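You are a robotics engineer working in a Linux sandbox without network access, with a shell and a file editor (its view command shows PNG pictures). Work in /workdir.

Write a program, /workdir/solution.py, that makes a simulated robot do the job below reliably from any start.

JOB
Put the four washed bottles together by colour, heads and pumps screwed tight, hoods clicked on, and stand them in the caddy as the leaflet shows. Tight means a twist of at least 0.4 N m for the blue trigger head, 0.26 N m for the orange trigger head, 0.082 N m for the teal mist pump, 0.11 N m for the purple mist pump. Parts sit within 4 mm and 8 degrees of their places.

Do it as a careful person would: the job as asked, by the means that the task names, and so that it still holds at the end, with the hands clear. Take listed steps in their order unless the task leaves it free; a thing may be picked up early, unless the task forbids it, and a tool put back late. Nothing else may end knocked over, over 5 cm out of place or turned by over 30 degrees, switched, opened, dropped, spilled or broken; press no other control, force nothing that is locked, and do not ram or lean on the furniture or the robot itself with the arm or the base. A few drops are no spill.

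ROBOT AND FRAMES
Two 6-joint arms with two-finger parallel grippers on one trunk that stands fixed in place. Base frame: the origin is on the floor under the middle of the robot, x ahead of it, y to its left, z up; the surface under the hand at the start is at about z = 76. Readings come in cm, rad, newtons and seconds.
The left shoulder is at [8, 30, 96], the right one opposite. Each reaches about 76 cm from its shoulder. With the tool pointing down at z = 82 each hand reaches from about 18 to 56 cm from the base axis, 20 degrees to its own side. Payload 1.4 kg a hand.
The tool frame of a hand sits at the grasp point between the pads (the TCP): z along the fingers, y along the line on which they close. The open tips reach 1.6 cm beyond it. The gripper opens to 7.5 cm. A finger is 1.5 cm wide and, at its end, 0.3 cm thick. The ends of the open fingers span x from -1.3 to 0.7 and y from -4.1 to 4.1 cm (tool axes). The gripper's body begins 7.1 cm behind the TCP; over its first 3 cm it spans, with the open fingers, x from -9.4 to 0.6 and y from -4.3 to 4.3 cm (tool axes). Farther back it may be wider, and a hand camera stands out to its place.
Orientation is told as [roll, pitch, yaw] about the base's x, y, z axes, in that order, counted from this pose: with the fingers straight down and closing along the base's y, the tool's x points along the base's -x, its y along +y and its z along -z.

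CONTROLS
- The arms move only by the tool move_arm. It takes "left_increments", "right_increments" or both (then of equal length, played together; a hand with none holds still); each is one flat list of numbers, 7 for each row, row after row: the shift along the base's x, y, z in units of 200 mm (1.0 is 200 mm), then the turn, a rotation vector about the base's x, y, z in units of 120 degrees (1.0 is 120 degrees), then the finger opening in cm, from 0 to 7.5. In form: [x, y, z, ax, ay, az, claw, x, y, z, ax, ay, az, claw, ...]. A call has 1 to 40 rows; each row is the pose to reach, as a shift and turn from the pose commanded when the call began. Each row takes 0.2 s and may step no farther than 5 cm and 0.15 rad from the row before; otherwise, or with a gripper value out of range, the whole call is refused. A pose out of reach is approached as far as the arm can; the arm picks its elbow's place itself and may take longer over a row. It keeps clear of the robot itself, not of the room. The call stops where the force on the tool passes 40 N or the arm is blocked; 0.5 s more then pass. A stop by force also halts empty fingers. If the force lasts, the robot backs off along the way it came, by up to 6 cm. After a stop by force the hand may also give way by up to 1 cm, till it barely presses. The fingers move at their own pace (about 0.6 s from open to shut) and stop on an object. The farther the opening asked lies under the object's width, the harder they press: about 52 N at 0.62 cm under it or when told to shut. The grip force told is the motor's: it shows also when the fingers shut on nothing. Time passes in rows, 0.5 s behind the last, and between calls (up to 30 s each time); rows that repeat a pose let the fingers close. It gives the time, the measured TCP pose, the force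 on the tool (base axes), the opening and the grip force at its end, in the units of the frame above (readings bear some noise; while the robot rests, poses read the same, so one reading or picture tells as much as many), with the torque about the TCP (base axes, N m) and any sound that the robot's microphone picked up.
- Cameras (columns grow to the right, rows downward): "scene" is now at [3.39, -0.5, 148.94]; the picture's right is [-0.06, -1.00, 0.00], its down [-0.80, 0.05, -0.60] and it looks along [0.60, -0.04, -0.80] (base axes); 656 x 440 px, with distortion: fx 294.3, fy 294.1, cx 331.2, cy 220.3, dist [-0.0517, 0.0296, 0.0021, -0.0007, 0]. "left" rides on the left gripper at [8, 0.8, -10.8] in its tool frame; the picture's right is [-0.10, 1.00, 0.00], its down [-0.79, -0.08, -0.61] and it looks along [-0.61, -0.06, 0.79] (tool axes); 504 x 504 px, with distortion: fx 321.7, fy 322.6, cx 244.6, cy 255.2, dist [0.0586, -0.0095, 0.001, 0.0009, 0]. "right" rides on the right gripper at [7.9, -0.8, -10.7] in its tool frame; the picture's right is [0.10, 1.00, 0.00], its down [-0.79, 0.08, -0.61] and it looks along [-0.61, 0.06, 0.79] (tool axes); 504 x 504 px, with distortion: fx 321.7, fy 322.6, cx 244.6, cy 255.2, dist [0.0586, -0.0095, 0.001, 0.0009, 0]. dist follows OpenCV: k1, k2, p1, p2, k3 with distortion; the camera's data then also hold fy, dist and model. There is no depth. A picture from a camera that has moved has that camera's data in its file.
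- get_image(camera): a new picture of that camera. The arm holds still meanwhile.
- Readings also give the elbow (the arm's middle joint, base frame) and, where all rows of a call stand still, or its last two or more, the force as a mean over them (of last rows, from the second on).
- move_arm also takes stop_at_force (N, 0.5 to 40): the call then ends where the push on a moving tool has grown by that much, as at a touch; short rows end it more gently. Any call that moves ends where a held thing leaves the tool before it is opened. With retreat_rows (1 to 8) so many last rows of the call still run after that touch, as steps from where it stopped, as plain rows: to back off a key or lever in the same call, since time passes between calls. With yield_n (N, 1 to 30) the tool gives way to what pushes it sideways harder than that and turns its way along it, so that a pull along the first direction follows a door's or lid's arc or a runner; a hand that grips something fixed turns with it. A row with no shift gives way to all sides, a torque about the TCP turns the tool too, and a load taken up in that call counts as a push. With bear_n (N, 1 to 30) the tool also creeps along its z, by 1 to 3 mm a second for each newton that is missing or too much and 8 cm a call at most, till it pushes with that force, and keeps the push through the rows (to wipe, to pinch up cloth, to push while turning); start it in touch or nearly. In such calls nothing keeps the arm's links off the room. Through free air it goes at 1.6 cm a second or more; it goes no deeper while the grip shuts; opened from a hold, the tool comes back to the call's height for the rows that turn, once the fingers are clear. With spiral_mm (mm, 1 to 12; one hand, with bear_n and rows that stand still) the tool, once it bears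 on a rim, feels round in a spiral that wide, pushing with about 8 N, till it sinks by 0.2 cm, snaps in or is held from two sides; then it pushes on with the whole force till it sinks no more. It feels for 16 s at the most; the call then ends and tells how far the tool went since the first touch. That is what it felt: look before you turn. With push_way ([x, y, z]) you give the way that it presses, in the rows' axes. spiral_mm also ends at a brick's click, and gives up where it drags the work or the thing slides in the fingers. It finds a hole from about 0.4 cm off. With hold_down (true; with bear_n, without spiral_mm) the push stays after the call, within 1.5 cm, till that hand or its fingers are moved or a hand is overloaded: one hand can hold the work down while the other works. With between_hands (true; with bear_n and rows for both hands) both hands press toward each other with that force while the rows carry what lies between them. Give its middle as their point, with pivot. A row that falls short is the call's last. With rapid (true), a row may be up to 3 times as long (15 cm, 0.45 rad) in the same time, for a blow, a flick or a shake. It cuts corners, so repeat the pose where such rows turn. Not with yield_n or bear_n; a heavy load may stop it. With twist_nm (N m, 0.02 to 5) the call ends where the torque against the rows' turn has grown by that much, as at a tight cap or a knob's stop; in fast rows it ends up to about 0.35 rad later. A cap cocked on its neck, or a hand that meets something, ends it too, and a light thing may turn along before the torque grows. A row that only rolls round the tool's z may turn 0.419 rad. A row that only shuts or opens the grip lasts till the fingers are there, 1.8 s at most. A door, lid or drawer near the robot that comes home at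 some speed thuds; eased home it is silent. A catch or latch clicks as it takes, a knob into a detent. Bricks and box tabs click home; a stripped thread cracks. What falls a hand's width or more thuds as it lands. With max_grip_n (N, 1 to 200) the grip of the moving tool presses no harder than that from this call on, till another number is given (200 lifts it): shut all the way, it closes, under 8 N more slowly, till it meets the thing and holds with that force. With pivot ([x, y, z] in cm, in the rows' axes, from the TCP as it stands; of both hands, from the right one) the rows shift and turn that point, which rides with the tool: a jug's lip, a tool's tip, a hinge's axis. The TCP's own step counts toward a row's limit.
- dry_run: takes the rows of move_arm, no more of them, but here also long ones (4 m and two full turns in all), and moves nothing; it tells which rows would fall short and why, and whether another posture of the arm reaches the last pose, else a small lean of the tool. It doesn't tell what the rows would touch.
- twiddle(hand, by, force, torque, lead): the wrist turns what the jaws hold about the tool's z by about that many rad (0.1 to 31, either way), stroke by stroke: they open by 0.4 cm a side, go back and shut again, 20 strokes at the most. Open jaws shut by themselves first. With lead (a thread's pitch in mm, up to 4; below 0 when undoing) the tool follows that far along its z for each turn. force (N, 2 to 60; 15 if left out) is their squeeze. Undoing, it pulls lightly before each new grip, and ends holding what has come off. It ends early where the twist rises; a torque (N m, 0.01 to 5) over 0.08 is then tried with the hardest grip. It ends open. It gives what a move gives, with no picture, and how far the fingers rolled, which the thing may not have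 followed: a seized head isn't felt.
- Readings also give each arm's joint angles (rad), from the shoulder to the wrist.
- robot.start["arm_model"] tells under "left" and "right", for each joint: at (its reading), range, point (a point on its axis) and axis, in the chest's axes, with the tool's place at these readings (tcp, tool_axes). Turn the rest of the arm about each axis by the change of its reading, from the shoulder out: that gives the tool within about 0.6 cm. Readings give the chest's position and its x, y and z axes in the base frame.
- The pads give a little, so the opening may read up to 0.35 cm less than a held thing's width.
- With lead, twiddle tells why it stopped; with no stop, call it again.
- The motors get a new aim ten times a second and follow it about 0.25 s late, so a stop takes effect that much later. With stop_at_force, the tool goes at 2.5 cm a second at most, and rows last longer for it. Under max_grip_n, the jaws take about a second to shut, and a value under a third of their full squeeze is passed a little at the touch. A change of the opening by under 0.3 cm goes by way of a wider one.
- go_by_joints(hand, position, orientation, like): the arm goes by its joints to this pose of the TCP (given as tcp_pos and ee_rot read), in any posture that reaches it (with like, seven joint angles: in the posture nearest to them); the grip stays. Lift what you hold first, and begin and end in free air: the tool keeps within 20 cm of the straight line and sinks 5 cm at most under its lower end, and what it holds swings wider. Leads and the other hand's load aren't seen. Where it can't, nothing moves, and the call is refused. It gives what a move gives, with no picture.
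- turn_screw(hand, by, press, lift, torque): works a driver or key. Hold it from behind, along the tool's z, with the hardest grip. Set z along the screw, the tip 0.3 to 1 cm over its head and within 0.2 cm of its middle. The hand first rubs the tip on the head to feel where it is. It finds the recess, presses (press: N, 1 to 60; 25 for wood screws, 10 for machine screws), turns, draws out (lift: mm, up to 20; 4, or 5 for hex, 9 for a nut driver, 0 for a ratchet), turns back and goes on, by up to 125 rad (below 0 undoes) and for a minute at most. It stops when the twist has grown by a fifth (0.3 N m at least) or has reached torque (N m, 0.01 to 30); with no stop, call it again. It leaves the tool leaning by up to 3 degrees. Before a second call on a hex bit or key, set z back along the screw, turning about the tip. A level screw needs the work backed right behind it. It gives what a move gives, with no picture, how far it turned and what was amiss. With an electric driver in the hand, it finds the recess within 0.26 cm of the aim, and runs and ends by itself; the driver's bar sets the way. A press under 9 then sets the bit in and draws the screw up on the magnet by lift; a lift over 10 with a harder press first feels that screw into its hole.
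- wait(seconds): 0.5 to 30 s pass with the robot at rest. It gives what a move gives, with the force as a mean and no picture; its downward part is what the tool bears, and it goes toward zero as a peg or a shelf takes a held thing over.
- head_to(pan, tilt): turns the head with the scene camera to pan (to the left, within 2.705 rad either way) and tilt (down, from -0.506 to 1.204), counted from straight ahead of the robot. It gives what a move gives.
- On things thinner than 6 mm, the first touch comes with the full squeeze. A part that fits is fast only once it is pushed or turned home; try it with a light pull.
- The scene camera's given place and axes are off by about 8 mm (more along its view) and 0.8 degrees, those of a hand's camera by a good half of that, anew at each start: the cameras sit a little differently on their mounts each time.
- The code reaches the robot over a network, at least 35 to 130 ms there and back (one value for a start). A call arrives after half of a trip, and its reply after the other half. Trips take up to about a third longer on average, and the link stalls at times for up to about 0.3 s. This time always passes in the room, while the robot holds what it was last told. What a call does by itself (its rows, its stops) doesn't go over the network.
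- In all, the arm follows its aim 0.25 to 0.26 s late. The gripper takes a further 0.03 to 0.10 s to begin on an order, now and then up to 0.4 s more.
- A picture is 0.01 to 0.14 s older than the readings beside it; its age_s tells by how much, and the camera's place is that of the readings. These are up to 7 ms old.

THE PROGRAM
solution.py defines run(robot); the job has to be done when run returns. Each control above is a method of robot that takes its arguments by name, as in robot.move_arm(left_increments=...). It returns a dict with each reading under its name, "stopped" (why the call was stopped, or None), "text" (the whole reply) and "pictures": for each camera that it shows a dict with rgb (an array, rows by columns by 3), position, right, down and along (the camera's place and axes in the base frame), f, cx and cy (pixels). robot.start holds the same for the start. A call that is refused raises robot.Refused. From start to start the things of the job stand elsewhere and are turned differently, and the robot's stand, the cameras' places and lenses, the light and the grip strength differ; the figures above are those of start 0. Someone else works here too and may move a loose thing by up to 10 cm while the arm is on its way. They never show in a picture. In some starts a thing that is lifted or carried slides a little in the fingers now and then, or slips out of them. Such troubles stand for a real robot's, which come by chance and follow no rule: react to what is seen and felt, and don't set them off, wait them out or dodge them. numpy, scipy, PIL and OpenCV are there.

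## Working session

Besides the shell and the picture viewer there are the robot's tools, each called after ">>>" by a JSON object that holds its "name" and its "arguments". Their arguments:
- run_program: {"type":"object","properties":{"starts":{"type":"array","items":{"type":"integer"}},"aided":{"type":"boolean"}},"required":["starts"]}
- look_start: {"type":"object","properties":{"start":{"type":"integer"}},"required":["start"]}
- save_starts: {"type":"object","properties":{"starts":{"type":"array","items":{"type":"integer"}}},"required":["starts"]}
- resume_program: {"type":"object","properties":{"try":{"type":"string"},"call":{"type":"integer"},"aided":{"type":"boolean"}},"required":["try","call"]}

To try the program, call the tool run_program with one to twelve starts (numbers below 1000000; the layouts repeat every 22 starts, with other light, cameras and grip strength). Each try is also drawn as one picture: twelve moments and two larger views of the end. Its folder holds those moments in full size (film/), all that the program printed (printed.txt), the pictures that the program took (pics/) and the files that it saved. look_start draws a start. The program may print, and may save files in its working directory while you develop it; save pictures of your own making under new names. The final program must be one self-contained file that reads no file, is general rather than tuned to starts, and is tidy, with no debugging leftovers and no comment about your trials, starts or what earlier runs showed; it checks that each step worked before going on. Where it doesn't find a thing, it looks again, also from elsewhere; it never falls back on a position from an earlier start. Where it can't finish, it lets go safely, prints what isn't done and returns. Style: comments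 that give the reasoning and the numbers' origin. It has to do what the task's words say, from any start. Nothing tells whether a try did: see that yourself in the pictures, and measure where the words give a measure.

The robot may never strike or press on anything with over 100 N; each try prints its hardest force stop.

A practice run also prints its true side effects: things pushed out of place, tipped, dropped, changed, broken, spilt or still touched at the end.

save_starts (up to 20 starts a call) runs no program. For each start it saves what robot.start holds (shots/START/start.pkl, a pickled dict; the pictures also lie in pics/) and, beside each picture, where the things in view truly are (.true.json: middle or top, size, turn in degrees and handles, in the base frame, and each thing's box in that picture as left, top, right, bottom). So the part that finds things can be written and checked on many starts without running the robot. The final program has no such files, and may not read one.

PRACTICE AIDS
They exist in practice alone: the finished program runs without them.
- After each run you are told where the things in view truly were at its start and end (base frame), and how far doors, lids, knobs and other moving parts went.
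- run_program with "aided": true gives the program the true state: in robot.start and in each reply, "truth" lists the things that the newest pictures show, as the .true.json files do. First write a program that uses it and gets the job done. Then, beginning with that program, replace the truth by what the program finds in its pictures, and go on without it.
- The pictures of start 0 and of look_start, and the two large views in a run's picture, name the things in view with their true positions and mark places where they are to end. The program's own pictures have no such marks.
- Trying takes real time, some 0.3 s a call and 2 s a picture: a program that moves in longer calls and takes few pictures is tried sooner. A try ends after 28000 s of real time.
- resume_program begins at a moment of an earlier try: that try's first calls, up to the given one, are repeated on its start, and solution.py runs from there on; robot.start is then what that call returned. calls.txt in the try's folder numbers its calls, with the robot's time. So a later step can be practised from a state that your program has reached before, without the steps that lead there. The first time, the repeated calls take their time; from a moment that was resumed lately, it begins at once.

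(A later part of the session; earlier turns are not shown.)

```bash
cd /workdir; cat src/f_cell.py
```

```text
# ---------------------------------------------------------------------------------------------
# The robot and what is known of the things round it
# ---------------------------------------------------------------------------------------------

FULL_OPEN = 7.5
SHUT = 0.1  # empty fingers read 0.0, and 0.23 on a tube
PARKED = np.array([-0.9, -0.2, 1.7, 1.0, 1.57, 0.0])  # raised and swung aside, off the scene camera's view
# The plate that carries the arms, with the margin that the robot keeps from it, both shoulders
# and the camera mast, in the base frame.
PLATE = (17.4, 86.2)  # its front and its top
TRUNK = Shape([Solid(box((-12, PLATE[0]), (-45, 45), (70, PLATE[1])))]
              + [Solid(lathe([(radius, 70), (radius, top)], centre, 10))
                 for centre, radius, top in (((6, 30), 7, 101), ((6, -30), 7, 101), ((-3, 0), 7, 160))])
# The finger racks fill the foot of a hand camera's picture from side to side.
FINGER_RACKS = Shape([Solid(box((-9, 1), (-12, 12), (-9, -6.3)))])


class Thing:
    """A loose part. A bottle's kinds grow as further parts go on it."""

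    def __init__(self, colour, kind):
        self.colour, self.kinds = colour, (kind,)
        self.pose = None
        self.missing, self.inspected, self.stationed = True, False, False
        self.tight = self.clicked = False
        self.turned = 0.0  # how far its pump or head has been turned on it
        self.pushes = self.searches = self.losses = self.jams = 0

    def __str__(self):
        return f"{self.colour} {'bottle' if len(self.kinds) > 1 else self.kinds[0]}"

    @property
    def shape(self):
        return model(self.colour, self.kinds, self.tight)

    @property
    def middle(self):
        return at(self.pose, self.shape.centre)

    @property
    def standing(self):
        return self.pose[2, 2] > 0.99

    @property
    def round(self):
        return self.shape.round


class Arm(Calibration):
    def __init__(self, hand, base):
        super().__init__(hand, base)
        self.claw = FULL_OPEN  # the opening last asked for
        self.held = self.grip = None  # the thing in the fingers and its pose in the tool frame
        self.pick = None  # the grasp that the fingers are in or about to take
        self.snagged = False  # a thing has slid off its grasp, but is still caught in the fingers
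        self.refuge = None  # while the hand is among things: a pose that it can go straight back to
        self.parked = False
        self.shy = 0.0  # a further margin from the trunk, after the robot has stopped the arm there

    def read(self, reply):
        def value(name):
            return np.array(reply[f'{self.hand}_{name}'], float)
        self.reading = pose(value('tcp_pos'), Rotation.from_euler('xyz', value('ee_rot')).as_matrix()) @ TOOL_DOWN
        self.q = np.delete(value('joint angles'), 2)
        self.opening = float(value('opening'))
        self.force, self.torque = value('ft_force'), value('torque')
        self.moved_to(self.q)
        self.locate()

    def locate(self):
        self.pose = self.tool(self.q)
        if self.held:
            self.held.pose = self.pose @ self.grip

    @property
    def load(self):
        return (self.held.shape, self.grip) if self.held else None

    def shapes(self, q=None, opening=None):
        """The arm as an obstacle."""
        joints, T = self.body(self.q if q is None else q)
        motor = joints[3] + np.outer([3.5, 9], self.motor_way(joints))
        links = [(joints[0], joints[1], 4.5), (joints[1], joints[2], 4), (joints[2], joints[3], 3.8), (*motor, 3.8)]
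        found = [(rod(round(norm(b - a)), radius), pose(a, swing(UP, unit(b - a)))) for a, b, radius in links]
        return found + fingers(T, self.opening if opening is None else opening) + [(PALM, T), (CAMERA_BODY[self.hand], T)]

    def motor_way(self, joints):
        """The side bend's motor stands off the wrist point along that joint's axis."""
        across = unit(np.cross(joints[..., 1, :] - joints[..., 0, :], joints[..., 2, :] - joints[..., 1, :]))
        return np.cross(unit(joints[..., 3, :] - joints[..., 2, :]), across)


@lru_cache(None)
def rod(length, radius):
    return Shape([Solid(lathe([(radius, -1), (radius, length + 1)], sides=8))])


class Cell:
    """Moves the arms, takes pictures, and keeps the poses of arms and things in the kit frame."""

    def __init__(self, robot):
        self.robot = robot
        self.things = [Thing(colour, kind) for colour, closure in CLOSURE.items()
                       for kind in ('body', closure, 'hood')[:3 if closure == 'pump' else 2]]
        self.mats = dict.fromkeys(('scene', *SIDE), np.float32([0.16, -0.29, 4.3]))  # each camera's last view of the mat
        self.wary = False  # something is lost, and may stand anywhere
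        self.arms = {hand: Arm(hand, HOME) for hand in SIDE}
        self.read(robot.start)

    def read(self, reply):
        self.reply = reply
        for arm in self.arms.values():
            arm.read(reply)
        self.listen(reply)
        for arm in self.arms.values():
            if arm.held and arm.opening < max(SHUT, arm.pick.width - 0.6):
                thing, arm.held, arm.snagged = arm.held, None, arm.opening > SHUT
                thing.missing = True
                raise Failed(f'the {thing} slipped in the fingers')

    def listen(self, reply):
        """A hood snaps as it takes, and pops if it comes loose again."""
        misters = [t for t in self.things if 'pump' in t.kinds[1:] and t.pose is not None]
        for sound in re.findall('snap|pop', reply['text'].partition('heard:')[2]) if misters else ():
            nearest = min(misters, key=lambda t: min(norm(t.middle - arm.pose[:3, 3]) for arm in self.arms.values()))
            nearest.clicked = sound == 'snap'

    def note(self, *what):  # DEV
        pass  # DEV

    def other(self, arm):
        return self.arms[OTHER[arm.hand]]

    def free_arms(self):
        return [arm for arm in self.arms.values() if not arm.held]

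    def holder(self, thing):
        return next((arm for arm in self.arms.values() if arm.held is thing), None)

    def part(self, colour, kind):
        """That part, or None once it is on its bottle."""
        return next((t for t in self.things if (t.colour, t.kinds[0]) == (colour, kind)), None)

    def join(self, bottle, part):
        bottle.kinds += part.kinds
        self.things.remove(part)

    def take_apart(self, bottle):
        """Counts the last part that went on a bottle as a thing of its own again, and returns it."""
        part, bottle.kinds = Thing(bottle.colour, bottle.kinds[-1]), bottle.kinds[:-1]
        part.pose = None if bottle.pose is None else bottle.pose @ pose(STARTED.get(part.kinds[0], HOOD_SEAT) * UP)
        part.missing, bottle.losses = bottle.missing, 0
        self.things.append(part)
        return part

    @property
    def base(self):
        return self.arms['left'].base

    def loose(self, *without):
        return [(t.shape, t.pose) for t in self.things if t.pose is not None and t not in without]

    def scenery(self, *without):
        """The furniture and the things that are in no hand."""
        return FIXTURES + self.loose(*without, *(arm.held for arm in self.arms.values()))

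    def move(self, arm, steps, **options):
        """One call of move_arm; each of the steps is a shift in cm and a turn in rad."""
        rows = np.c_[np.array(steps) / np.repeat([20, 120 * DEG], 3), np.full(len(steps), arm.claw)]
        try:
            reply = self.robot.move_arm(**{f'{arm.hand}_increments': rows.ravel().tolist()}, **options)
        except self.robot.Refused as reason:
            raise Failed(f'the robot refused a move: {reason}')
        self.read(reply)

    def play(self, arm, postures, **options):
        """Runs through postures, one a row. Returns why the robot stopped, or None."""
        last, poses, arm.parked = arm.reading, forward(arm.hand, postures), False
        while len(poses):
            # A call ends before half a turn, where its rotation vectors would flip.
            steps = step_between(last, poses[:40], last[:3, 3])
            count = int(np.argmax(np.r_[norm(steps[:, 3:], axis=1) > 2.9, True]))
            self.move(arm, steps[:count], **options)
            arm.shy = min(arm.shy + 0.6 * ("meet the robot's body" in self.reply['text']), 1.8)
            if self.reply['stopped'] or 'out of reach' in self.reply['text']:
                return self.reply['stopped'] or 'out of reach'
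            last, poses = poses[count - 1], poses[count:]

    def follow(self, arm, path, speed=1.0, **options):
        """Follows a dense path of postures. At speed 1 a row goes 3.5 cm or 0.12 rad, well inside
        the rows' limits; the first and last rows are shorter, so as not to fling what is held."""
        path = np.vstack([arm.q, path])
        T = forward(arm.hand, path)
        turns = norm(rotvec(T[1:, :3, :3] @ np.swapaxes(T[:-1, :3, :3], 1, 2)), axis=1)
        effort = np.max([norm(np.diff(T[:, :3, 3], axis=0), axis=1) / 3.5, turns / 0.12,
                         abs(np.diff(path, axis=0)).max(1) / 0.16], 0)
        effort = np.r_[0, np.cumsum(effort + 1e-9)] / speed
        steps = np.r_[0.5, np.ones(max(0, int(np.ceil(effort[-1])) - 1)), 0.5]
        stops = np.cumsum(steps) / steps.sum() * effort[-1]
        return self.play(arm, np.transpose([np.interp(stops, effort, joint) for joint in path.T]), **options)

    def line(self, arm, T, speed=0.35, partly=False, **options):
        """Moves the tool straight to T or, if partly will do, as far as it reaches."""
        path = arm.posture(blend(arm.pose, T, np.linspace(0, 1, 25)[1:]))
        count = np.argmax(np.r_[leeway(path) < min(0, leeway(arm.q)) - 0.02, True])
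        if count < len(path) and not partly:
            raise Failed(f'the {arm.hand} arm cannot go straight there')
        return self.follow(arm, path[:count], speed, **options) if count else None

    def settle(self, arm, T, tolerance=0.1, point=(0, 0, 0)):
        """The soft joints stop short; rows count from the last command, so asking for the rest
        helps. A joint that breaks loose tends to overshoot, hence not all of the rest. What counts
        is the place of a point given in the tool frame. It does not insist against a force."""
        for part in (0.9, 0.7, 0.7, 0.7):
            pivot = at(arm.pose, point)
            error = step_between(arm.pose, T, pivot)
            if norm(error[:3]) < tolerance and norm(error[3:]) < 0.8 * DEG or norm(arm.force) > 15:
                break
            self.line(arm, nudged(arm.pose, part * error, pivot), partly=True)

    def jaws(self, arm, opening, force=200):
        arm.claw = float(np.clip(opening, 0, FULL_OPEN))
        self.move(arm, [[0] * 6], max_grip_n=force)

    def picture(self, camera):
        reply = self.robot.get_image(camera=camera)
        self.listen(reply)
        return reply['pictures'][camera]

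    def hand_view(self, arm):
        """A picture from a hand. The furniture in it tells where that hand truly is."""
        view = View(self.picture(arm.hand), arm.pose @ arm.mount)
        tool = inv(arm.mount)
        view.robot = [(s, T, 0.12) for s, T in fingers(tool, arm.opening) + [(FINGER_RACKS, tool)]]
        blockers = [(s, T, 0.2) for s, T in self.loose() + self.other(arm).shapes()]
        pivot = arm.pose[:3, 3]
        doubt = 1.5 * arm.doubt(arm.q, pivot)
        tries = 4 if np.trace(doubt[:3, :3]) > 0.3 else 1
        fit = max((Fit([view], LANDMARKS, pivot, doubt, blockers) for _ in range(tries)), key=lambda f: f.support)
        self.note('text', f'kit {arm.hand[0]} n{fit.count} sup{fit.support:.2f}', fit.step * [1, 1, 1, 57, 57, 57], 'doubt', np.sqrt(np.diag(doubt / 1.5)) * [1, 1, 1, 57, 57, 57])
        if fit.support > 0.6 and fit.count > 50:
            arm.learn(arm.q, inv(fit.move) @ arm.pose, fit.weight / 2, pivot)
            arm.locate()
        view.pose = arm.pose @ arm.mount
        self.dress(view, [self.other(arm)])
        self.mats[arm.hand] = view.find_mat([(s, T, 0.3) for s, T in FURNITURE + self.loose()], self.mats[arm.hand])
        return view

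    def dress(self, view, arms):
        """Notes which parts of the robot stand in a view's way."""
        view.robot += [(s, inv(view.pose) @ T, 0.3) for arm in arms for s, T in arm.shapes()]

    def scene_view(self):
        picture = self.picture('scene')
        view = View(picture, self.base @ camera_pose(picture))
        self.dress(view, self.arms.values())
        blockers = [(s, T, 0.2) for s, T in self.loose()]
        fit = max((Fit([view], LANDMARKS, view.pose[:3, 3], spread(0.8, 0.8), blockers) for _ in range(2)),
                  key=lambda f: f.support)
        if fit.support > 0.6:
            view.pose = inv(fit.move) @ view.pose
        self.mats['scene'] = view.find_mat([(s, T, 0.3) for s, T in FURNITURE + self.loose()], self.mats['scene'])
        return view

    def find_kit(self):
        """Finds the caddy and its surroundings anywhere in front of the robot, and so the robot's
        place in the kit frame. The bench is level, which leaves x, y and the turn."""
        picture = self.picture('scene')
        view = View(picture, camera_pose(picture))
        self.dress(view, self.arms.values())
        best = None
        for x, y in itertools.product((42, 49, 56), (-19, -12, -5, 2, 9)):
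            kit = pose([x, y, 0])
            for cover in (spread([3, 3, 0.6], [0.6, 0.6, 2]), spread(0.6, 0.6)):
                fit = Fit([view], [(s, kit @ T) for s, T in LANDMARKS], at(kit, 78 * UP), cover)
                kit = fit.move @ kit
            if best is None or fit.support > best[0]:
                best = fit.support, kit
        if best[0] < 0.7:
            return False
        camera = inv(best[1]) @ view.pose
        turn = spin(2, rotvec(best[1][:3, :3].T)[2])
        base = shifted(turn, (camera[:3, 3] - at(turn, view.pose[:3, 3])) * [1, 1, 0])
        self.arms = {hand: Arm(hand, base) for hand in SIDE}
        self.read(self.reply)
        return True

    def find_fingers(self, arm):
        """A hand camera sits up to a centimetre from its nominal place; the open fingers show how."""
        view = View(self.picture(arm.hand), MOUNT[arm.hand])
        roots = [(Shape([Solid(box((-9.4, 1.5), (-9, 9), (-9, -5)))]), HOME, 0)]
        fit = max((Fit([view], fingers(HOME, arm.opening), view.pose[:3, 3], spread(0.45, 0.4), roots, 3)
                   for _ in range(4)), key=lambda f: f.support)
        arm.mount = inv(fit.move) @ view.pose
        return fit.support > 0.85
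```

```bash
cd /workdir; cat src/j_screw.py src/k_job.py
```

```text
# ---------------------------------------------------------------------------------------------
# Screwing. A bottle on the mat just spins along, and beside the upper hand there is no room for
# a second one down there. So one stroke on the mat starts the thread, and the rest is done in
# the air, with the other hand round the bottle.
# ---------------------------------------------------------------------------------------------

TIGHT = {'blue': 0.4, 'orange': 0.26, 'teal': 0.082, 'purple': 0.11}  # N m, from the job
AIR_STROKE = 2.4
THREAD = {'pump': 450 * DEG, 'head': 530 * DEG}  # the turn from where a thread takes to its seat


def on_neck(closure, bottle):
    """Whether a collar rests on a bottle's neck or on its lip, with the tube inside. Nothing else
    holds it up there, so it counts even if the bottle has slid a little since it was seen."""
    T = inv(bottle.pose) @ closure.pose
    return bottle.standing and norm(T[:2, 3]) < 2 and -0.8 < T[2, 3] - LOOSE[closure.kinds[0]] < 1.2 and T[2, 2] > 0.93


def seated(closure, bottle):
    """A collar that is caught on the lip stands 0.75 to 0.85 cm higher than one that is over the neck."""
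    return (inv(bottle.pose) @ closure.pose)[2, 3] < LOOSE[closure.kinds[0]] + 0.42


def seat(cell, arm, bottle):
    """Lowers a held collar over the neck, in which the tube already is. It has some 1.5 mm of play;
    if it lands on the lip, it hops round in a ring. Sliding would only rock the light bottle."""
    closure = arm.held
    for hop in np.vstack([0 * UP, ring(0.2, 0, sides=3), -ring(0.2, 0, sides=3), ring(0.38, 0, sides=8)]):
        upright = swing(closure.pose[:3, 2], bottle.pose[:3, 2]) @ closure.pose[:3, :3]
        T = pose(at(bottle.pose, LOOSE[closure.kinds[0]] * UP) + hop, upright) @ inv(arm.grip)
        cell.settle(arm, shifted(T, 1.15 * UP), 0.08, arm.grip[:3, 3])
        creep(cell, arm, shifted(T, 0.3 * UP))
        touch_down(cell, arm, 4)
        cell.note('text', 'SEAT', hop, (inv(bottle.pose) @ closure.pose)[:3, 3])
        if seated(closure, bottle):
            return
        cell.line(arm, shifted(arm.pose, 0.5 * UP))
    raise Failed(f'the {closure} does not go over its neck')


def insert(cell, closure, bottle):
    """Feeds a pump's or head's tube into the neck till the collar rests on it, and starts the thread."""
    kind, (_, neck, lip) = closure.kinds[0], BODIES[bottle.colour]
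    drop = lip + 0.6 + TUBE[kind] - LOOSE[kind]  # the tube's tip 0.6 over the lip
    arm, goal = fetch_for(cell, closure, bottle, LOOSE[kind], drop, twisting=2)
    if prod(cell, arm):
        return
    goal = inv(bottle.pose) @ goal
    bring(cell, arm, bottle.pose @ goal, drop, bottle, exactly=True)
    for height in (drop - 2.5, 1.4):
        creep(cell, arm, shifted(bottle.pose @ goal @ inv(arm.grip), height * UP))
        sight(cell, arm, bottle)
        axis = inv(bottle.pose) @ closure.pose
        if norm(at(axis, (lip - axis[2, 3]) * UP)[:2]) > neck:
            raise Failed(f'the tube of the {closure} missed the neck')
    seat(cell, arm, bottle)
    start_thread(cell, closure, bottle)


def turn(cell, arm, by, speed=1.0, **options):
    """Turns what is held clockwise about its own axis."""
    angles = np.linspace(0, by, int(abs(by) / 0.05) + 2)[1:]
    return cell.follow(arm, arm.posture(arm.held.pose @ spin(2, -angles) @ inv(arm.grip)), speed, **options)


def rolled(arm, since):
    return norm(rotvec(arm.pose[:3, :3] @ since[:3, :3].T))


def turning_room(arm, thing, tool, obstacles):
    """How far back and how far on an arm can turn a standing thing with that grasp."""
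    found = []
    for way in (-1, 1):
        q = arm.posture(thing.pose @ spin(2, -way * np.arange(1, 44) * 0.1) @ tool)
        free = (leeway(q) > 0.1) & (clearance(arm, q, 3.0, obstacles) > 0.4)
        found.append(0.1 * np.argmin(np.r_[free, False]))
    return found


def twisting_pick(cell, thing, bottle):
    """A grasp from straight above that can turn a pump or head through the longest stroke, or None."""
    # The collar sinks as it is screwed on, so the fingertips keep that much farther off the shoulder.
    others = cell.scenery(thing, bottle)
    obstacles, found = others + [(bottle.shape, shifted(bottle.pose, 0.6 * UP))] * (thing is not bottle), []
    for arm in cell.free_arms():
        grasps = Grasps(thing.shape, thing.pose, 3000, Goal(thing.pose, 3, from_above=True))
        grasps.keep(grasps.twists)
        for pick in find_picks(arm, thing.shape, thing.pose, 3, obstacles, grasps)[:12]:
            back, on = turning_room(arm, thing, pick.tool, others)
            found.append((pick.merit + 3 * min(back + on, MAT_STROKE) + 0.3 * on, pick))
    return max(found, key=lambda f: f[0], default=(0, None))[1]


def mat_stroke(cell, arm, bottle, way, force):
    """Turns a held pump or head on (way 1) or off (-1) while it presses its bottle on the mat. A short
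    lift then shows whether the bottle hangs from it; if so, the two are one thing from here on."""
    closure, kind = arm.held, arm.held.kinds[0]
    back, on = turning_room(arm, closure, inv(arm.grip), cell.scenery(closure, bottle))[::way]
    back, arm.refuge = min(back, max(MAT_STROKE - on, 0)), None  # from here on the bottle may hang from it
    # The collar is to start square on its neck, so it is set upright once the wrist has turned.
    upright = pose(closure.pose[:3, 3], swing(closure.pose[:3, 2], UP) @ closure.pose[:3, :3]) @ spin(2, way * back)
    turn(cell, arm, -way * back)
    see_held(cell, arm, look(cell, arm))
    cell.settle(arm, upright @ inv(arm.grip), 0.12, arm.grip[:3, 3])
    touch_down(cell, arm, 5)
    bottle.turned += way * min(back + on, MAT_STROKE)
    turn(cell, arm, way * min(back + on, MAT_STROKE), bear_n=force, push_way=[0, 0, -1])
    down, standing = arm.pose, closure.pose @ pose(-LOOSE[kind] * UP)
    creep(cell, arm, shifted(down, 3 * UP))
    view, supports = cell.hand_view(arm), []
    see_held(cell, arm, view)
    for bottle.pose in (closure.pose @ pose(-STARTED[kind] * UP), standing):
        level(bottle)
        cover = without_spin(bottle, spread(0.15, 0.7))
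        supports.append(Fit([view], [(bottle.shape, bottle.pose)], bottle.middle, cover, in_the_way(cell, bottle), 3).support)
    cell.note('text', 'hanging, standing', supports)
    if supports[0] < max(supports[1], 0.8):  # a bottle that hangs matches under 90 to 100 % of its outline
        arm.refuge = shifted(down, (TUBE[kind] + 1.5) * UP)
        see_resting(cell, arm, bottle, view)
        return False
    cell.join(bottle, closure)
    arm.held, arm.grip = bottle, arm.grip @ pose(-STARTED[kind] * UP)
    arm.locate()
    return True


def start_thread(cell, closure, bottle):
    """Turns a pump or head that sits on its neck till the bottle hangs from it."""
    arm, depth, obstacles = cell.holder(closure), TUBE[closure.kinds[0]] + 1, cell.scenery(closure, bottle)
    if arm and not (arm.pick.twists and sum(turning_room(arm, closure, inv(arm.grip), obstacles)) > 2.8):
        if not seated(closure, bottle):
            seat(cell, arm, bottle)
        return let_go(cell, arm)
    if not arm:
        pick = twisting_pick(cell, closure, bottle)
        if not pick:  # the bottle has to move first, and for that the closure comes off again
            pick = find_transfer(cell, closure, depth, stopovers(cell, closure))
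            if not pick:
                raise Failed(f'no hand reaches the {closure}')
            bottle.stationed = False
            return take(cell, closure, pick)
        grasp(cell, closure, pick)
        arm = pick.arm
    if arm.refuge is None:
        arm.refuge = shifted(arm.pose, (depth + 0.5) * UP)
    park(cell, cell.other(arm))
    see_held(cell, arm, look(cell, arm))
    bottle.jams, bottle.turned = 0, 0.0
    for force in (10, 14, 18):
        if not seated(closure, bottle):
            seat(cell, arm, bottle)
        if mat_stroke(cell, arm, bottle, 1, force):
            return
    raise Failed(f'the thread of the {closure} does not take')


def unscrew(cell, bottle):
    """Undoes a thread that keeps jamming, and starts it anew."""
    pick = twisting_pick(cell, bottle, bottle) if bottle.standing and not cell.holder(bottle) else None
    if not pick:
        return restation(cell, bottle)
    grasp(cell, bottle, pick)
    arm, closure, bottle.stationed = pick.arm, cell.take_apart(bottle), True
    arm.held, arm.grip = closure, arm.grip @ pose(STARTED[closure.kinds[0]] * UP)
    arm.locate()
    if mat_stroke(cell, arm, bottle, -1, 16):
        raise Failed(f'the {closure} does not come off')
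    start_thread(cell, closure, bottle)


def find_meeting(cell, arm):
    """A pose in the air for the held bottle, at the start of a stroke, and a Pick for the other
    hand, such that both hands have room all through the stroke. That hand comes a little from
    below, which it can when the bottle's bottom is swung toward it and away from the robot."""
    other, shape, count = cell.other(arm), arm.held.shape, 20000
    places = RNG.uniform([28, -15, 84], [50, 15, 98], (count, 3))
    tilts = RNG.normal([-30 * SIDE[arm.hand], -15, 0], [12, 10, 0], (count, 3)) * DEG
    T = unrolled(arm, arm.base @ pose(places, rot(tilts)), arm.grip)
    sweep = spin(2, np.linspace(AIR_STROKE, -AIR_STROKE, 7) / 2) @ inv(arm.grip)
    ease = leeway(arm.posture(T[:, None] @ sweep[::2])).min(1)
    T, ease = T[np.argsort(-ease)[:count // 2]], -np.sort(-ease)[:count // 2]
    grasps = Grasps(shape, pose(99 * UP), 30000, handles=['body'])
    height, lean = grasps.tool[:, 2, 3], np.arccos(-grasps.tool[:, 2, 2])
    grasps.keep((height > 2.2) & (height < (3.3 if shape.round else 4.5)) & (lean > (95 if shape.round else 80) * DEG)
                & (grasps.merit > grasps.merit.max() - 0.2))
    if not shape.round:  # trigger and nozzle sweep round 4.6 cm from the axis, and need 2 cm more
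        hands = (hand_points(other.hand, tool, width)[0].T for tool, width in zip(grasps.tool, grasps.width))
        grasps.keep(np.array([np.hypot((np.hypot(x, y) - 4.6).clip(0), (SEAT['head'] - z).clip(0)).min() > 2
                              for x, y, z in hands]))
    i, k = RNG.integers(len(T), size=60000), RNG.integers(len(grasps.tool), size=60000)
    tools = T[i] @ grasps.tool[k]
    ease = np.minimum(ease[i], np.minimum(*(leeway(other.posture(backed(tools, back))) for back in (0, 7))))
    obstacles, best = cell.scenery(), (0.8, None)
    merits = 2 * np.minimum(ease, 0.35) + T[i, 2, 2] - 0.02 * peril(at(T[i], shape.centre))
    for j in np.argsort(-merits - RNG.uniform(0, 0.1, len(i)))[:300]:
        holding = other.posture(np.array([backed(tools[j], back) for back in (0, 3.5, 7)]))
        turning = arm.posture(T[i[j]] @ sweep)
        gap = min(clearance(other, holding, FULL_OPEN, obstacles + arm.shapes(turning[0])).min(),
                  clearance(arm, turning, arm.opening, obstacles + other.shapes(holding[0], FULL_OPEN)).min(),
                  gaps(carry(T[i[j]], shape.skin(0.7)), obstacles, 2).min())
        best = (gap, j) if ease[j] > 0.1 and gap > best[0] else best
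        if best[0] > 1.7:
            break
    if best[1] is None:
        raise Failed('no room for both hands at the bottle')
    pick = Pick(other, grasps, k[best[1]], 0, 0)
    pick.tool, pick.opening = spin(2, -AIR_STROKE / 2) @ pick.tool, FULL_OPEN
    return T[i[best[1]]] @ spin(2, AIR_STROKE / 2), pick


def tighten(cell, bottle):
    """Screws a started pump or head home while the other hand holds the bottle."""
    arm = cell.holder(bottle)
    if not (arm and arm.pick.twists):
        pick = twisting_pick(cell, bottle, bottle) if bottle.standing and not arm else None
        if not pick:
            return restation(cell, bottle)
        take(cell, bottle, pick)
        arm = pick.arm
    other = cell.other(arm)
    start, pick = find_meeting(cell, arm)
    park(cell, other)
    cell.jaws(other, FULL_OPEN)
    travel(cell, arm, arm.posture(start @ inv(arm.grip)))
    see_held(cell, arm, cell.hand_view(arm))
    travel(cell, other, other.posture(backed(bottle.pose @ pick.tool, 6.5)))
    start, view = arm.pose, cell.hand_view(other)
    doubt = spread(0.2, 1) + other.doubt(other.q, bottle.middle) + arm.doubt(arm.q, bottle.middle)
    if not refit(cell, bottle, [view], 2 * doubt, 4):
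        raise Failed(f'the {other.hand} hand does not see the {bottle}')
    other.pick, other.refuge = pick, other.pose
    come_in(cell, other, bottle.pose @ pick.tool)
    screw_home(cell, arm, start, pick.width)
    # An early stop is something in the way or a cocked collar, unless it comes again, from another
    # pose, farther on than a cocked one would turn.
    if bottle.turned > (MAT_STROKE + 1.5 if bottle.jams else 0.85 * THREAD[bottle.kinds[1]]):
        bottle.tight = True
        arm.grip = arm.grip @ pose((STARTED[bottle.kinds[1]] - SEAT[bottle.kinds[1]]) * UP)
    else:
        print(f'the thread of the {bottle} stops too early')
        back = min(rolled(arm, start), 1.2)
        bottle.jams, bottle.turned = bottle.jams + 1, bottle.turned - back
        turn(cell, arm, -back, 0.5)
    retreat(cell, other)
    park(cell, other)


def screw_home(cell, arm, start, width):
    """The twist rises over the thread's last 30 degrees and then meets a hard stop. It is read to
    some 0.1 N m, so the aim lies well above what the job asks. The holding hand grips only so hard
    that it slips at a little more (at 0.47 times force times width), which spares the thread."""
    other = cell.other(arm)
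    aim = 1.5 * TIGHT[arm.held.colour] + 0.2
    for _ in range(8):
        cell.jaws(other, 0, (aim + 0.25) / (0.47 * width / 100))
        if abs(other.opening - width + 0.1) > 0.4:
            raise Failed(f'the {other.hand} hand missed the {arm.held}')
        done, careful, reached = 0.0, 0, 0
        while done < AIR_STROKE - 0.1:
            before = arm.pose
            if careful:
                stopped = turn(cell, arm, 0.05)
            else:
                stopped = turn(cell, arm, AIR_STROKE - done, 0.7, twist_nm=0.22)
            done += max(rolled(arm, before), 0.04)
            arm.held.turned += rolled(arm, before)
            twist = (arm.torque - other.torque) @ arm.held.pose[:3, 2] / 2
            cell.note('text', f'twist {twist:.2f} done {done:.2f}')
            careful = 3 if stopped or twist > 0.2 else max(careful - 1, 0)
            reached = reached + 1 if twist > aim else 0
            if reached == 2:
                return
        cell.jaws(other, FULL_OPEN)
        turn(cell, arm, -rolled(arm, start))
        cell.settle(arm, start, 0.15, at(arm.grip, 3 * UP))
    raise Failed(f'the {arm.held} does not come tight')


# ---------------------------------------------------------------------------------------------
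# The job
# ---------------------------------------------------------------------------------------------

def press(cell, arm, bottle, forces):
    """A hood snaps on at 8 to 10 N."""
    for force in forces:
        if not bottle.clicked:
            touch_down(cell, arm, force)


def on_pump(hood, bottle):
    off = at(inv(bottle.pose), hood.middle) - HOOD_SEAT * UP - hood.shape.centre
    return bottle.standing and norm(off[:2]) < 0.6 and abs(off[2]) < 0.9


def put_hood(cell, hood, bottle):
    """Sets a hood over its pump and, if it is held from straight above, presses it on."""
    arm = cell.holder(hood)
    if arm or not on_pump(hood, bottle):  # one that slips out on its way down may land there by itself
        arm, goal = fetch_for(cell, hood, bottle, HOOD_SEAT, 2.5, twisting=4)
        T = bring(cell, arm, goal, 2.5, bottle, exactly=not arm.pick.twists)
        creep(cell, arm, shifted(T, 1.0 * UP))
        cell.settle(arm, shifted(T, 0.8 * UP))
        press(cell, arm, bottle, (6, 12, 16) if arm.pick.twists else (3,))
        if not (bottle.clicked or on_pump(hood, bottle)):
            raise Failed(f'the {hood} does not go over its pump')
    cell.join(bottle, hood)
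    if arm:
        arm.held, arm.grip = bottle, inv(arm.pose) @ bottle.pose
        let_go(cell, arm)


def click_hood(cell, bottle):
    """A hood that is held a little askew does not snap, or pops off again. Let go, it rights itself
    under the fingertips."""
    tools, opening, found = turned(pose((bottle.shape.high[2] + FINGERTIP) * UP) @ TOOL_DOWN), np.full(24, 0.8), []
    for arm in cell.arms.values() if bottle.standing and not cell.holder(bottle) else ():
        T = bottle.pose @ tools
        leeways, gap = reachable(arm, T, opening, 3), room(arm, T, opening, opening, 0, standing_by(cell, arm, bottle))
        usable = np.flatnonzero((leeways > 0.08) & (gap > 0.3))
        found += [(comfort(arm, T[i], leeways[i], gap[i]), arm, tools[i]) for i in usable]
    if not found:
        return restation(cell, bottle)
    _, arm, tool = max(found, key=lambda f: f[0])
    approach(cell, arm, bottle, lambda: bottle.pose @ tool, opening[0])
    hood = cell.take_apart(bottle)  # should it have fallen off, the pump itself would be pressed
    see_resting(cell, arm, hood, cell.hand_view(arm))
    cell.join(bottle, hood)
    come_in(cell, arm, backed(bottle.pose @ tool, 0.7))
    press(cell, arm, bottle, (6, 12, 16, 20))
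    retreat(cell, arm)
    if not bottle.clicked:
        raise Failed(f'the hood of the {bottle} does not click on')


def place_in_caddy(bottle):
    """The leaflet shows both nozzles pointing to the left."""
    return pose([0, HOLES[bottle.colour][0], CADDY_FLOOR]) @ spin(2, np.pi / 2)


def stowed(bottle):
    """The job allows 4 mm and 8 degrees. A hole leaves its bottle only 1 mm of play, so one that
    looks down in it is in its place; the nozzle's turn is seen to about 2 degrees."""
    T = inv(place_in_caddy(bottle)) @ bottle.pose
    return norm(T[:3, 3]) < 0.6 and T[2, 2] > np.cos(5 * DEG) and (bottle.round or T[0, 0] > np.cos(5 * DEG))


def stow(cell, bottle):
    T, depth = place_in_caddy(bottle), CADDY_TOP - CADDY_FLOOR
    arm, goal = fetch(cell, bottle, Goal(turned(T) if bottle.round else T, depth + 0.6))
    T = bring(cell, arm, goal, depth + 0.6, exactly=True)
    cell.line(arm, shifted(T, 0.3 * UP), stop_at_force=12)
    touch_down(cell, arm, 4)
    if bottle.pose[2, 3] > CADDY_FLOOR + depth / 3:  # caught on the hole's rim
        cell.move(arm, [[0] * 6] * 4, bear_n=10, push_way=[0, 0, -1], spiral_mm=4)
        cell.note('text', 'SPIRAL', bottle.pose[:3, 3])
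        touch_down(cell, arm, 4)
    sight(cell, arm, None)
    if bottle.pose[2, 3] > CADDY_FLOOR + depth / 3:
        raise Failed(f'the {bottle} does not go into its hole')
    let_go(cell, arm)
    if not cell.other(arm).parked:
        see_resting(cell, cell.other(arm), bottle, look(cell, cell.other(arm)))
    if not stowed(bottle):
        raise Failed(f'the {bottle} does not stand right in the caddy')


def next_step(cell, colour):
    """What is to be done next for one colour: a description, the function and its things."""
    bottle, closure, hood = (cell.part(colour, kind) for kind in ('body', CLOSURE[colour], 'hood'))
    for thing in filter(None, (bottle, closure, hood)):
        if thing.missing:
            return f'find the {thing}', give_up, thing
    if closure:
        return f'screw the {closure} on', start_thread if on_neck(closure, bottle) else insert, closure, bottle
    if bottle.jams > 1 and not bottle.tight:
        return f'undo the jammed thread of the {bottle}', unscrew, bottle
    if not bottle.tight:
        return f'tighten the {colour} {CLOSURE[colour]}', tighten, bottle
    if hood:
        return f'put the {hood} on', put_hood, hood, bottle
    if 'hood' in bottle.kinds and not bottle.clicked:
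        return f'click the {colour} hood on', click_hood, bottle
    if cell.holder(bottle) or not stowed(bottle):
        return f'stand the {bottle} in the caddy', stow, bottle


def give_up(_, thing):
    raise Failed(f'the {thing} is nowhere to be seen')


def get_ready(cell):
    """Raises the hands out of the head's view, and finds the furniture and the hand cameras' places."""
    for arm in cell.arms.values():
        cell.line(arm, shifted(arm.pose, max(0, 97.5 - arm.pose[2, 3]) * UP), 1)
        cell.follow(arm, densely([arm.q, PARKED]))
    for pan, tilt in ((None, None), (0, 0.9), (-0.3, 0.9), (0.3, 0.9), (0, 0.65)):
        if pan is not None:
            cell.read(cell.robot.head_to(pan=pan, tilt=tilt))
        if cell.find_kit():
            break
    else:
        raise Failed('the caddy is nowhere to be seen')
    for arm in cell.arms.values():
        any(cell.find_fingers(arm) for _ in range(3))


def work(cell):
    """Takes the colours in the leaflet's order, pumps before heads. After three failures with one
    it goes on to the others and comes back, since one thing may lie in another's way."""
    failures, in_a_row, checked = dict.fromkeys(CLOSURE, 0), 0, False
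    while True:
        left = [colour for colour in CLOSURE if failures[colour] < 12 and next_step(cell, colour)]
        if checked and not left:
            return
        colour = min(left, key=lambda c: failures[c] // 3, default=None)
        try:
            for arm in cell.arms.values():
                retreat(cell, arm) if in_a_row else None
                if arm.snagged or arm.held and in_a_row > 5:
                    unload(cell, arm)
                if arm.held and (arm.held.colour != colour or in_a_row > 1):
                    set_aside(cell, arm)
            if colour:
                find_missing(cell, colour)
                what, step, *things = next_step(cell, colour) or (None, None)
                cell.note('text', 'STEP', what)
                step and step(cell, *things)
            else:
                look_over(cell)
            in_a_row, checked = 0, not colour
            for arm in cell.arms.values():
                arm.shy = 0.0
        except SETBACKS as reason:
            print(f'{reason}; trying again')
            cell.note('failed', reason)
            in_a_row += 1
            for c in [colour] if colour else failures:
                failures[c] += 3 if any(t.colour == c and t.searches for t in cell.things) else 1
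            checked = in_a_row > 40


def look_over(cell):
    """A last look at the caddy, with the hands clear afterwards."""
    view = look_at(cell, cell.free_arms(), area((-3, 3), (-13, 13)) + 6 * UP, 30)
    for bottle in cell.things if view else ():
        if not bottle.missing and stowed(bottle):
            level(bottle)
            bottle.missing = not refit(cell, bottle, [view], resting(bottle, 0.15, 3), least=0.55)
    park(cell, *cell.arms.values())


def run(robot):
    cell = Cell(robot)
    try:
        get_ready(cell)
        survey(cell, cell.things, overview(cell))
        work(cell)
    except SETBACKS as reason:
        print(reason)
    undone = [step[0] for step in (next_step(cell, colour) for colour in CLOSURE) if step]
    print('Not done: ' + ', '.join(undone) if undone else 'All four bottles stand finished in the caddy.')
```

```bash
cd /workdir; for s in 110 112 120 124; do echo == $s; grep -n "FAILED\|BUG\|heard: thud" runs/034_start$s/log.txt | cut -c1-160; done; for s in 110 111 112 113 119 120 121 124 126; do echo -n "$s: pushes $(grep -c PUSH runs/034_start$s/log.txt) ops: "; grep -o "op+[0-9.]*" runs/034_start$s/log.txt | sort | uniq -c | tr -s ' \n' ' '; echo; done
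```

```text
== 110
757:   FAILED the orange head is not where it was
1149:   FAILED the blue bottle does not go into its hole
== 112
714: #425 t755.9  l n30 p[51.36, 16.31, 94.84] F[2.8, -2.1, 0.6] T[-0.01, 0.02, 0.02] o0.0/40.3  ['heard: thud', 'stopped in row 12 (left hand): the held thing 
715:   FAILED the blue body slipped in the fingers
== 120
1177:   FAILED the orange head is not where it was
== 124
293:   FAILED the teal bottle does not go into its hole
110: pushes 7 ops:  2 op+0.6 2 op+0.9 6 op+1.4 8 op+2.2 
111: pushes 16 ops:  2 op+0.6 1 op+0.9 3 op+1.4 8 op+2.2 
112: pushes 1 ops:  1 op+0.6 4 op+0.9 4 op+1.4 1 op+1.9 11 op+2.2 
113: pushes 5 ops:  2 op+0.9 3 op+1.4 1 op+1.9 7 op+2.2 
119: pushes 0 ops:  3 op+0.6 3 op+1.4 1 op+1.9 11 op+2.2 
120: pushes 0 ops:  2 op+0.6 5 op+0.9 2 op+1.4 3 op+1.9 9 op+2.2 
121: pushes 0 ops:  1 op+0.6 1 op+0.9 3 op+1.4 1 op+1.9 11 op+2.2 
124: pushes 0 ops:  1 op+0.6 2 op+0.9 4 op+1.4 11 op+2.2 
126: pushes 1 ops:  3 op+0.9 1 op+1.4 1 op+1.9 12 op+2.2 
```

```bash
cd /workdir; for s in 110 111 112 113 119 120 121 124 126; do echo "$s $(stat -c %y runs/034_start$s/log.txt | cut -c12-19) $(stat -c %y runs/034_start$s/cp_s1.pkl | cut -c12-19) $(tail -2 runs/034_start$s/log.txt | cut -c1-100 | tr '\n' ' ')"; done; awk 'NR%10==1' /tmp/mem.log | head -16; cat src/g_track.py
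```

```text
110 17:09:24 16:22:57  #917 t1629.2  l n20 p[25.75, 54.63, 107.89] F[2.0, 2.7, 2.6] T[-0.01, 0.01, 0.07] o3.93/0.1    cpu 182.993055508 MB 360 
111 17:23:40 16:23:53  #1131 t2438.2  r n13 p[25.63, -54.91, 107.73] F[1.9, -1.9, 0.7] T[-0.01, -0.05, -0.01] o4.5/0.0    cpu 400.942737373 MB 432 
112 17:05:40 16:23:41  #881 t1560.2  r n4 p[25.79, -54.81, 107.75] F[0.1, -1.2, 0.0] T[-0.04, 0.03, -0.03] o5.56/0.0    cpu 139.74989885099998 MB 548 
113 17:01:20 16:23:33  #745 t1314.4  l n22 p[25.66, 55.1, 107.67] F[-0.2, 0.5, 1.2] T[-0.02, 0.03, -0.02] o7.49/0.0    cpu 150.493838617 MB 356 
119 17:00:29 16:23:56  #768 t1353.3  l n6 p[25.68, 54.83, 107.75] F[0.5, -2.5, -2.1] T[0.06, -0.02, 0.03] o3.92/0.0    cpu 105.043829502 MB 535 
120 17:07:10 16:23:02  #873 t1547.7  r n17 p[25.85, -54.68, 107.73] F[0.0, 1.1, -2.3] T[-0.03, -0.04, 0.04] o5.54/0.0    cpu 122.898991344 MB 535 
121 17:02:06 16:22:49  #747 t1358.1  l n21 p[25.8, 54.93, 107.74] F[1.7, 1.4, 3.0] T[-0.02, 0.01, -0.03] o3.98/0.0    cpu 96.744879947 MB 376 
124 17:02:16 16:24:09  #794 t1385.4  l n21 p[25.85, 54.84, 107.85] F[3.0, 2.1, 2.9] T[0.05, 0.02, 0.04] o7.44/0.0    cpu 112.1795436 MB 500 
126 16:59:20 16:22:59  #717 t1283.6  l n1 p[25.74, 54.79, 107.72] F[1.7, 1.8, 2.2] T[-0.01, 0.08, -0.01] o7.5/0.1    cpu 116.765255401 MB 426 
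16:20:50 394 3589 25 
16:25:51 2176 1808 268 266 247 244 233 228 224 223 223 25 15 15 
16:30:51 2231 1753 272 272 270 267 265 238 232 231 224 25 15 15 
16:35:51 2259 1725 278 269 268 267 265 261 237 230 224 25 15 15 
16:40:51 2359 1625 312 275 272 272 270 266 265 231 210 25 15 15 
16:45:51 2390 1594 309 296 291 275 273 263 252 239 213 25 15 15 
16:50:52 2444 1539 312 296 289 275 275 270 266 264 214 25 15 15 
16:55:52 2286 1698 296 271 267 266 258 255 242 228 215 25 15 15 
17:00:52 1997 1987 323 297 269 267 267 264 225 25 15 15 15 15 
17:05:52 1119 2865 299 272 270 25 15 15 15 15 
17:10:52 657 3326 315 25 15 
17:15:53 590 3394 315 25 15 
17:20:53 626 3357 317 25 15 
17:25:53 410 3573 25 


# ---------------------------------------------------------------------------------------------
# Keeping track of things that have been found
# ---------------------------------------------------------------------------------------------

def without_spin(thing, cover):
    """A round thing's turn about its own axis does not show, so a fit shall leave it alone."""
    keep = np.eye(6)
    if thing.round:
        keep[3:, 3:] -= 0.99 * np.outer(thing.pose[:3, 2], thing.pose[:3, 2])
    return keep @ cover @ keep.T


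def resting(thing, shift, turn):
    """Covariance for a thing that may have moved along its support, but hardly off it."""
    if abs(thing.pose[2, 2]) > 0.995:
        return spread([shift, shift, 0.06], [0.4, 0.4, turn] if thing.kinds[0] == 'body' else [1, 1, turn])
    return spread([shift, shift, 0.15], [turn / 2, turn / 2, turn])


def level(thing):
    """What stands on mat, bench or the caddy's floor is truly upright and at that height, and what
    lies there touches it."""
    floor = CADDY_FLOOR if in_caddy(thing.pose) else ground(thing.middle)
    corners = carry(thing.pose, thing.shape.corners)
    sunk = np.max(ground(corners) - corners[:, 2])
    if thing.standing and thing.kinds[0] not in TUBE and abs(thing.pose[2, 3] - floor) < 0.6:
        thing.pose = pose([*thing.middle[:2], floor], swing(thing.pose[:3, 2], UP) @ thing.pose[:3, :3])
    elif not thing.standing and abs(sunk) < 0.5:
        thing.pose = shifted(thing.pose, sunk * UP)


def in_view(cell, thing, view, least=30):
    return len(Trace(view, [(thing.shape, thing.pose)], thing.middle, in_the_way(cell, thing), 3).uv) > least


def refit(cell, thing, views, cover, tries=2, least=0.68):
    """Moves a thing's noted pose to where the views show it and returns that Fit, or None if they
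    do not show it there."""
    parts, cover = [(thing.shape, thing.pose)], without_spin(thing, cover)
    fit = max((Fit(views, parts, thing.middle, cover, in_the_way(cell, thing), 3) for _ in range(tries)),
              key=lambda f: f.support)
    cell.note('fit', thing, views, fit)
    T = fit.move @ thing.pose
    # A label or deep shade can hide the colour, but then a long, flawless outline is proof enough.
    flawless = fit.count > 80 and fit.support > 0.92
    if fit.count > 20 and fit.support > least and (flawless or any(agreement(cell, v, thing, T) > 0.2 for v in views)):
        thing.pose, thing.missing = T, False
        return fit


def agreement(cell, view, thing, T):
    """How much of its colour a view shows where a thing at pose T has it; 1 if too little of that is
    in sight. At the right pose this is above 0.25, and nearly always above 0.5."""
    towards = at(inv(T), view.pose[:3, 3]) - thing.shape.centre
    points, white, _ = (table[np.argmax(SIDES @ towards)] for table in looks(thing.shape))
    points = carry(T, points[~white])
    seen = view.shows(points, in_the_way(cell, thing, 0.3) + [(thing.shape, T, -0.1)])
    if seen.sum() < 8 or seen.mean() < 0.4:
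        return 1.0
    return lookup(view.paint(thing.colour), view.project(points[seen])[0]).mean()


def check(cell, view):
    """Notes the things that a view shows to be gone from their places."""
    for thing in cell.things:
        if thing.pose is not None and not cell.holder(thing) and agreement(cell, view, thing, thing.pose) < 0.2:
            thing.missing = True
            cell.note('text', thing, 'MISSING')
    return view


def look(cell, arm):
    return check(cell, cell.hand_view(arm))


def see_resting(cell, arm, thing, *views):
    """Finds a thing that should rest about where it is noted; failing that, looks wider and wider.
    One view tells little about some turns, which a wide search would so leave to chance."""
    level(thing)
    if any(in_view(cell, thing, view) for view in views):
        doubt = arm.doubt(arm.q, thing.middle)
        for shift, turn, tries, least in ((0.15, 1.5, 1, 0.85), (0.3, 4, 2, 0.76), (0.7, 10, 4, 0.66)):
            if refit(cell, thing, views, resting(thing, shift, turn) + doubt, tries, least):
                thing.inspected = least > 0.7
                return
        thing.missing = True
    if thing.missing:
        raise Failed(f'the {thing} is not where it was')


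def slack(arm, slide, swivel):
    """Covariance of a held thing. Flat pads fix it sideways, but it can slide along them, swivel
    between them, and roll a little about its own axis."""
    axes, thing = np.kron(np.eye(2), arm.pose[:3, :3]), arm.held
    axes[:3, 3:] = np.cross(arm.pose[:3, :3].T, thing.middle - arm.pose[:3, 3]).T
    cover = axes @ spread([slide, 0.05, slide], [0.7, swivel, 0.7]) @ axes.T
    cover[3:, 3:] += np.outer(thing.pose[:3, 2], thing.pose[:3, 2]) * (0.6 * swivel * DEG) ** 2
    return cover


SLIPS = ((0.1, 1.5, 1, 0.86), (0.25, 5, 2, 0.78), (0.6, 14, 5, 0.68))  # slide, swivel, tries, least support


def see_held(cell, arm, view):
    """Finds a held thing in its hand's picture: near where it was, else swung far round between the
    pads. A stubby collar matches fairly well at a wrong angle, so only a good match ends the search."""
    trials = [(0, *slip) for slip in SLIPS] + [(way * far, 0.6, 14, 3, 0.8) for far in (30, 55, 80) for way in (1, -1)]
    grip, best = arm.grip, 0
    for swung, slide, swivel, tries, least in trials if in_view(cell, arm.held, view) else ():
        arm.held.pose = arm.pose @ spin(1, swung * DEG) @ grip
        fit = best < 0.84 and refit(cell, arm.held, [view], slack(arm, slide, swivel), tries, max(least, best + 0.1))
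        if fit:
            arm.grip, best = inv(arm.pose) @ arm.held.pose, fit.support
    arm.locate()
    return best > 0


def fit_base(cell, view, base, pivot):
    """Fits what a held thing is to go on or in: a bottle, or else the caddy. None if too little shows."""
    shape, T = (base.shape, base.pose) if base else (CADDY, HOME)
    blockers = [blocker for blocker in in_the_way(cell, base) if blocker[0] is not shape]
    fit = Fit([view], [(shape, T)], pivot, spread(0.2, 0.3), blockers, 3)
    cell.note('text', f'base n{fit.count} sup{fit.support:.2f}', fit.step)
    return fit if fit.count > 60 and fit.support > 0.7 else None


def sight(cell, arm, base, goal=None):
    """Finds exactly how a held thing stands to its base (see fit_base). One camera tells little
    along its line of sight, and a hand's own often does not show the base at all, so the other
    hand looks too. Given the tool's goal it goes where it sees well and is out of the way, else it
    looks from where it is. Returns whether the held thing showed."""
    thing, other, here = arm.held, cell.other(arm), arm.q
    views = [look(cell, arm)]
    seen = see_held(cell, arm, views[0])
    if not other.parked:
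        views.append(look(cell, other))
    views = [v for v in views if (in_view(cell, base, v, 70) if base else fit_base(cell, v, None, thing.middle))]
    if goal is not None and not other.held:
        low = carry(thing.pose, thing.shape.skin(1.2))
        points = np.vstack([low, low[low[:, 2] < low[:, 2].min() + 5] * [1, 1, 0] + (low[:, 2].min() - 2) * UP])
        beside = [part for T in (arm.pose, goal, backed(goal, BACK)) for part in arm.shapes(arm.posture(T), FULL_OPEN)]
        for _ in range(2 - len(views)):
            views += filter(None, [look_at(cell, [other], points, 23, views, [thing, base], beside)])
    if base and views:
        see_resting(cell, other if len(views) > 1 else arm, base, *views)
    elif base and goal is not None:  # the other hand cannot get there, so this one looks from aside
        aside = look_at(cell, [arm], carry(base.pose, base.shape.skin(1.2)), 19, without=[base])
        see_resting(cell, arm, base, *filter(None, [aside]))
        travel(cell, arm, here)
        arm.refuge = arm.pose
        return see_held(cell, arm, look(cell, arm))
    return compare(cell, arm, base, views) or seen


def compare(cell, arm, base, views):
    """Each view is tied to the base, so that the arms' errors cancel. What it then tells of the
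    held thing counts by the weight of its fit, less what the tie leaves open."""
    thing, start, pivot = arm.held, arm.held.pose, arm.held.middle
    doubt = 1.5 * arm.doubt(arm.q, pivot) + spread(0.08, 0.3)
    weight, pull, slips = np.zeros((6, 6)), np.zeros(6), []
    for view in views:
        tie = in_view(cell, thing, view) and fit_base(cell, view, base, pivot)
        if not tie:
            continue
        view.pose = inv(tie.move) @ view.pose
        sure = np.linalg.inv(np.linalg.inv(tie.weight + tie.prior) + spread(0.03, 0.2))
        for slide, swivel, tries, least in SLIPS[:2]:  # its own hand has seen any larger slip
            fit = refit(cell, thing, [view], slack(arm, slide, swivel) + doubt, tries + 1, least - 0.04)
            if fit:
                share = sure @ np.linalg.inv(sure + fit.weight)
                weight += share @ fit.weight
                pull += share @ (fit.weight + fit.prior) @ step_between(start, thing.pose, pivot)
                thing.pose, slips = start, slips + [(slide, swivel)]
                break
    if slips:
        # Part of the difference is the arm's error, the rest lies in the grip.
        loose = slack(arm, *max(slips))
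        cover = np.linalg.inv(weight + np.linalg.inv(without_spin(thing, loose + doubt)))
        seen = nudged(start, cover @ pull, pivot)
        cell.note('text', 'COMPARE', len(slips), max(slips), cover @ pull * [1, 1, 1, 57, 57, 57], np.sqrt(np.diag(cover)) * [1, 1, 1, 57, 57, 57])
        arm.learn(arm.q, seen @ inv(arm.grip), np.linalg.inv(cover + loose + spread(0.1, 1)), pivot)
        arm.grip = inv(arm.tool(arm.q)) @ seen
        arm.locate()
    return bool(slips)


def inspect(cell, thing):
    """What lies is seen from close by and from two sides before a grasp is chosen for it; a hood
    from both its ends."""
    if thing.standing or thing.inspected:
        return
    views, hood = [], thing.kinds == ('hood',)
    for way in (1, -1):
        points, side = carry(thing.pose, thing.shape.skin(1.5)), hood * way * thing.pose[:3, 2]
        views += filter(None, [look_at(cell, cell.arms.values(), points, 19, views, [thing], side=side)])
    if views and not refit(cell, thing, views, spread(0.35, 5), 3):
        thing.missing = True
        raise Failed(f'the {thing} is not where it was')
    if hood:
        set_right_way_round(cell, thing, views)
    thing.inspected = True


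def find_missing(cell, colour):
    """Looks for what is gone from its place: from the head, then round where it was, then elsewhere.
    What two searches have not found waits till it is the turn of its colour."""
    lost = [thing for thing in cell.things if thing.missing and (thing.searches < 2 or thing.colour == colour)]
    if not lost:
        return
    hints = [thing.middle for thing in lost if thing.pose is not None]
    for thing in lost[:]:
        thing.pose, thing.losses = None, thing.losses + 1
        # A bottle whose thread has only just taken may have come apart, if it keeps eluding the eye.
        if len(thing.kinds) == 2 and not thing.tight and (thing.searches or thing.losses > 2):
            lost.append(cell.take_apart(thing))
    cell.wary = True
    try:
        park(cell, *cell.arms.values())
        views = [check(cell, cell.scene_view())]
        for x, y, _ in hints[:2]:
            views += filter(None, [look_at(cell, cell.arms.values(), area((x - 9, x + 9), (y - 9, y + 9)), 27, views)])
    finally:
        cell.wary = False
    survey(cell, [thing for thing in cell.things if thing.missing and (thing in lost or thing.pose is not None)], views)
```

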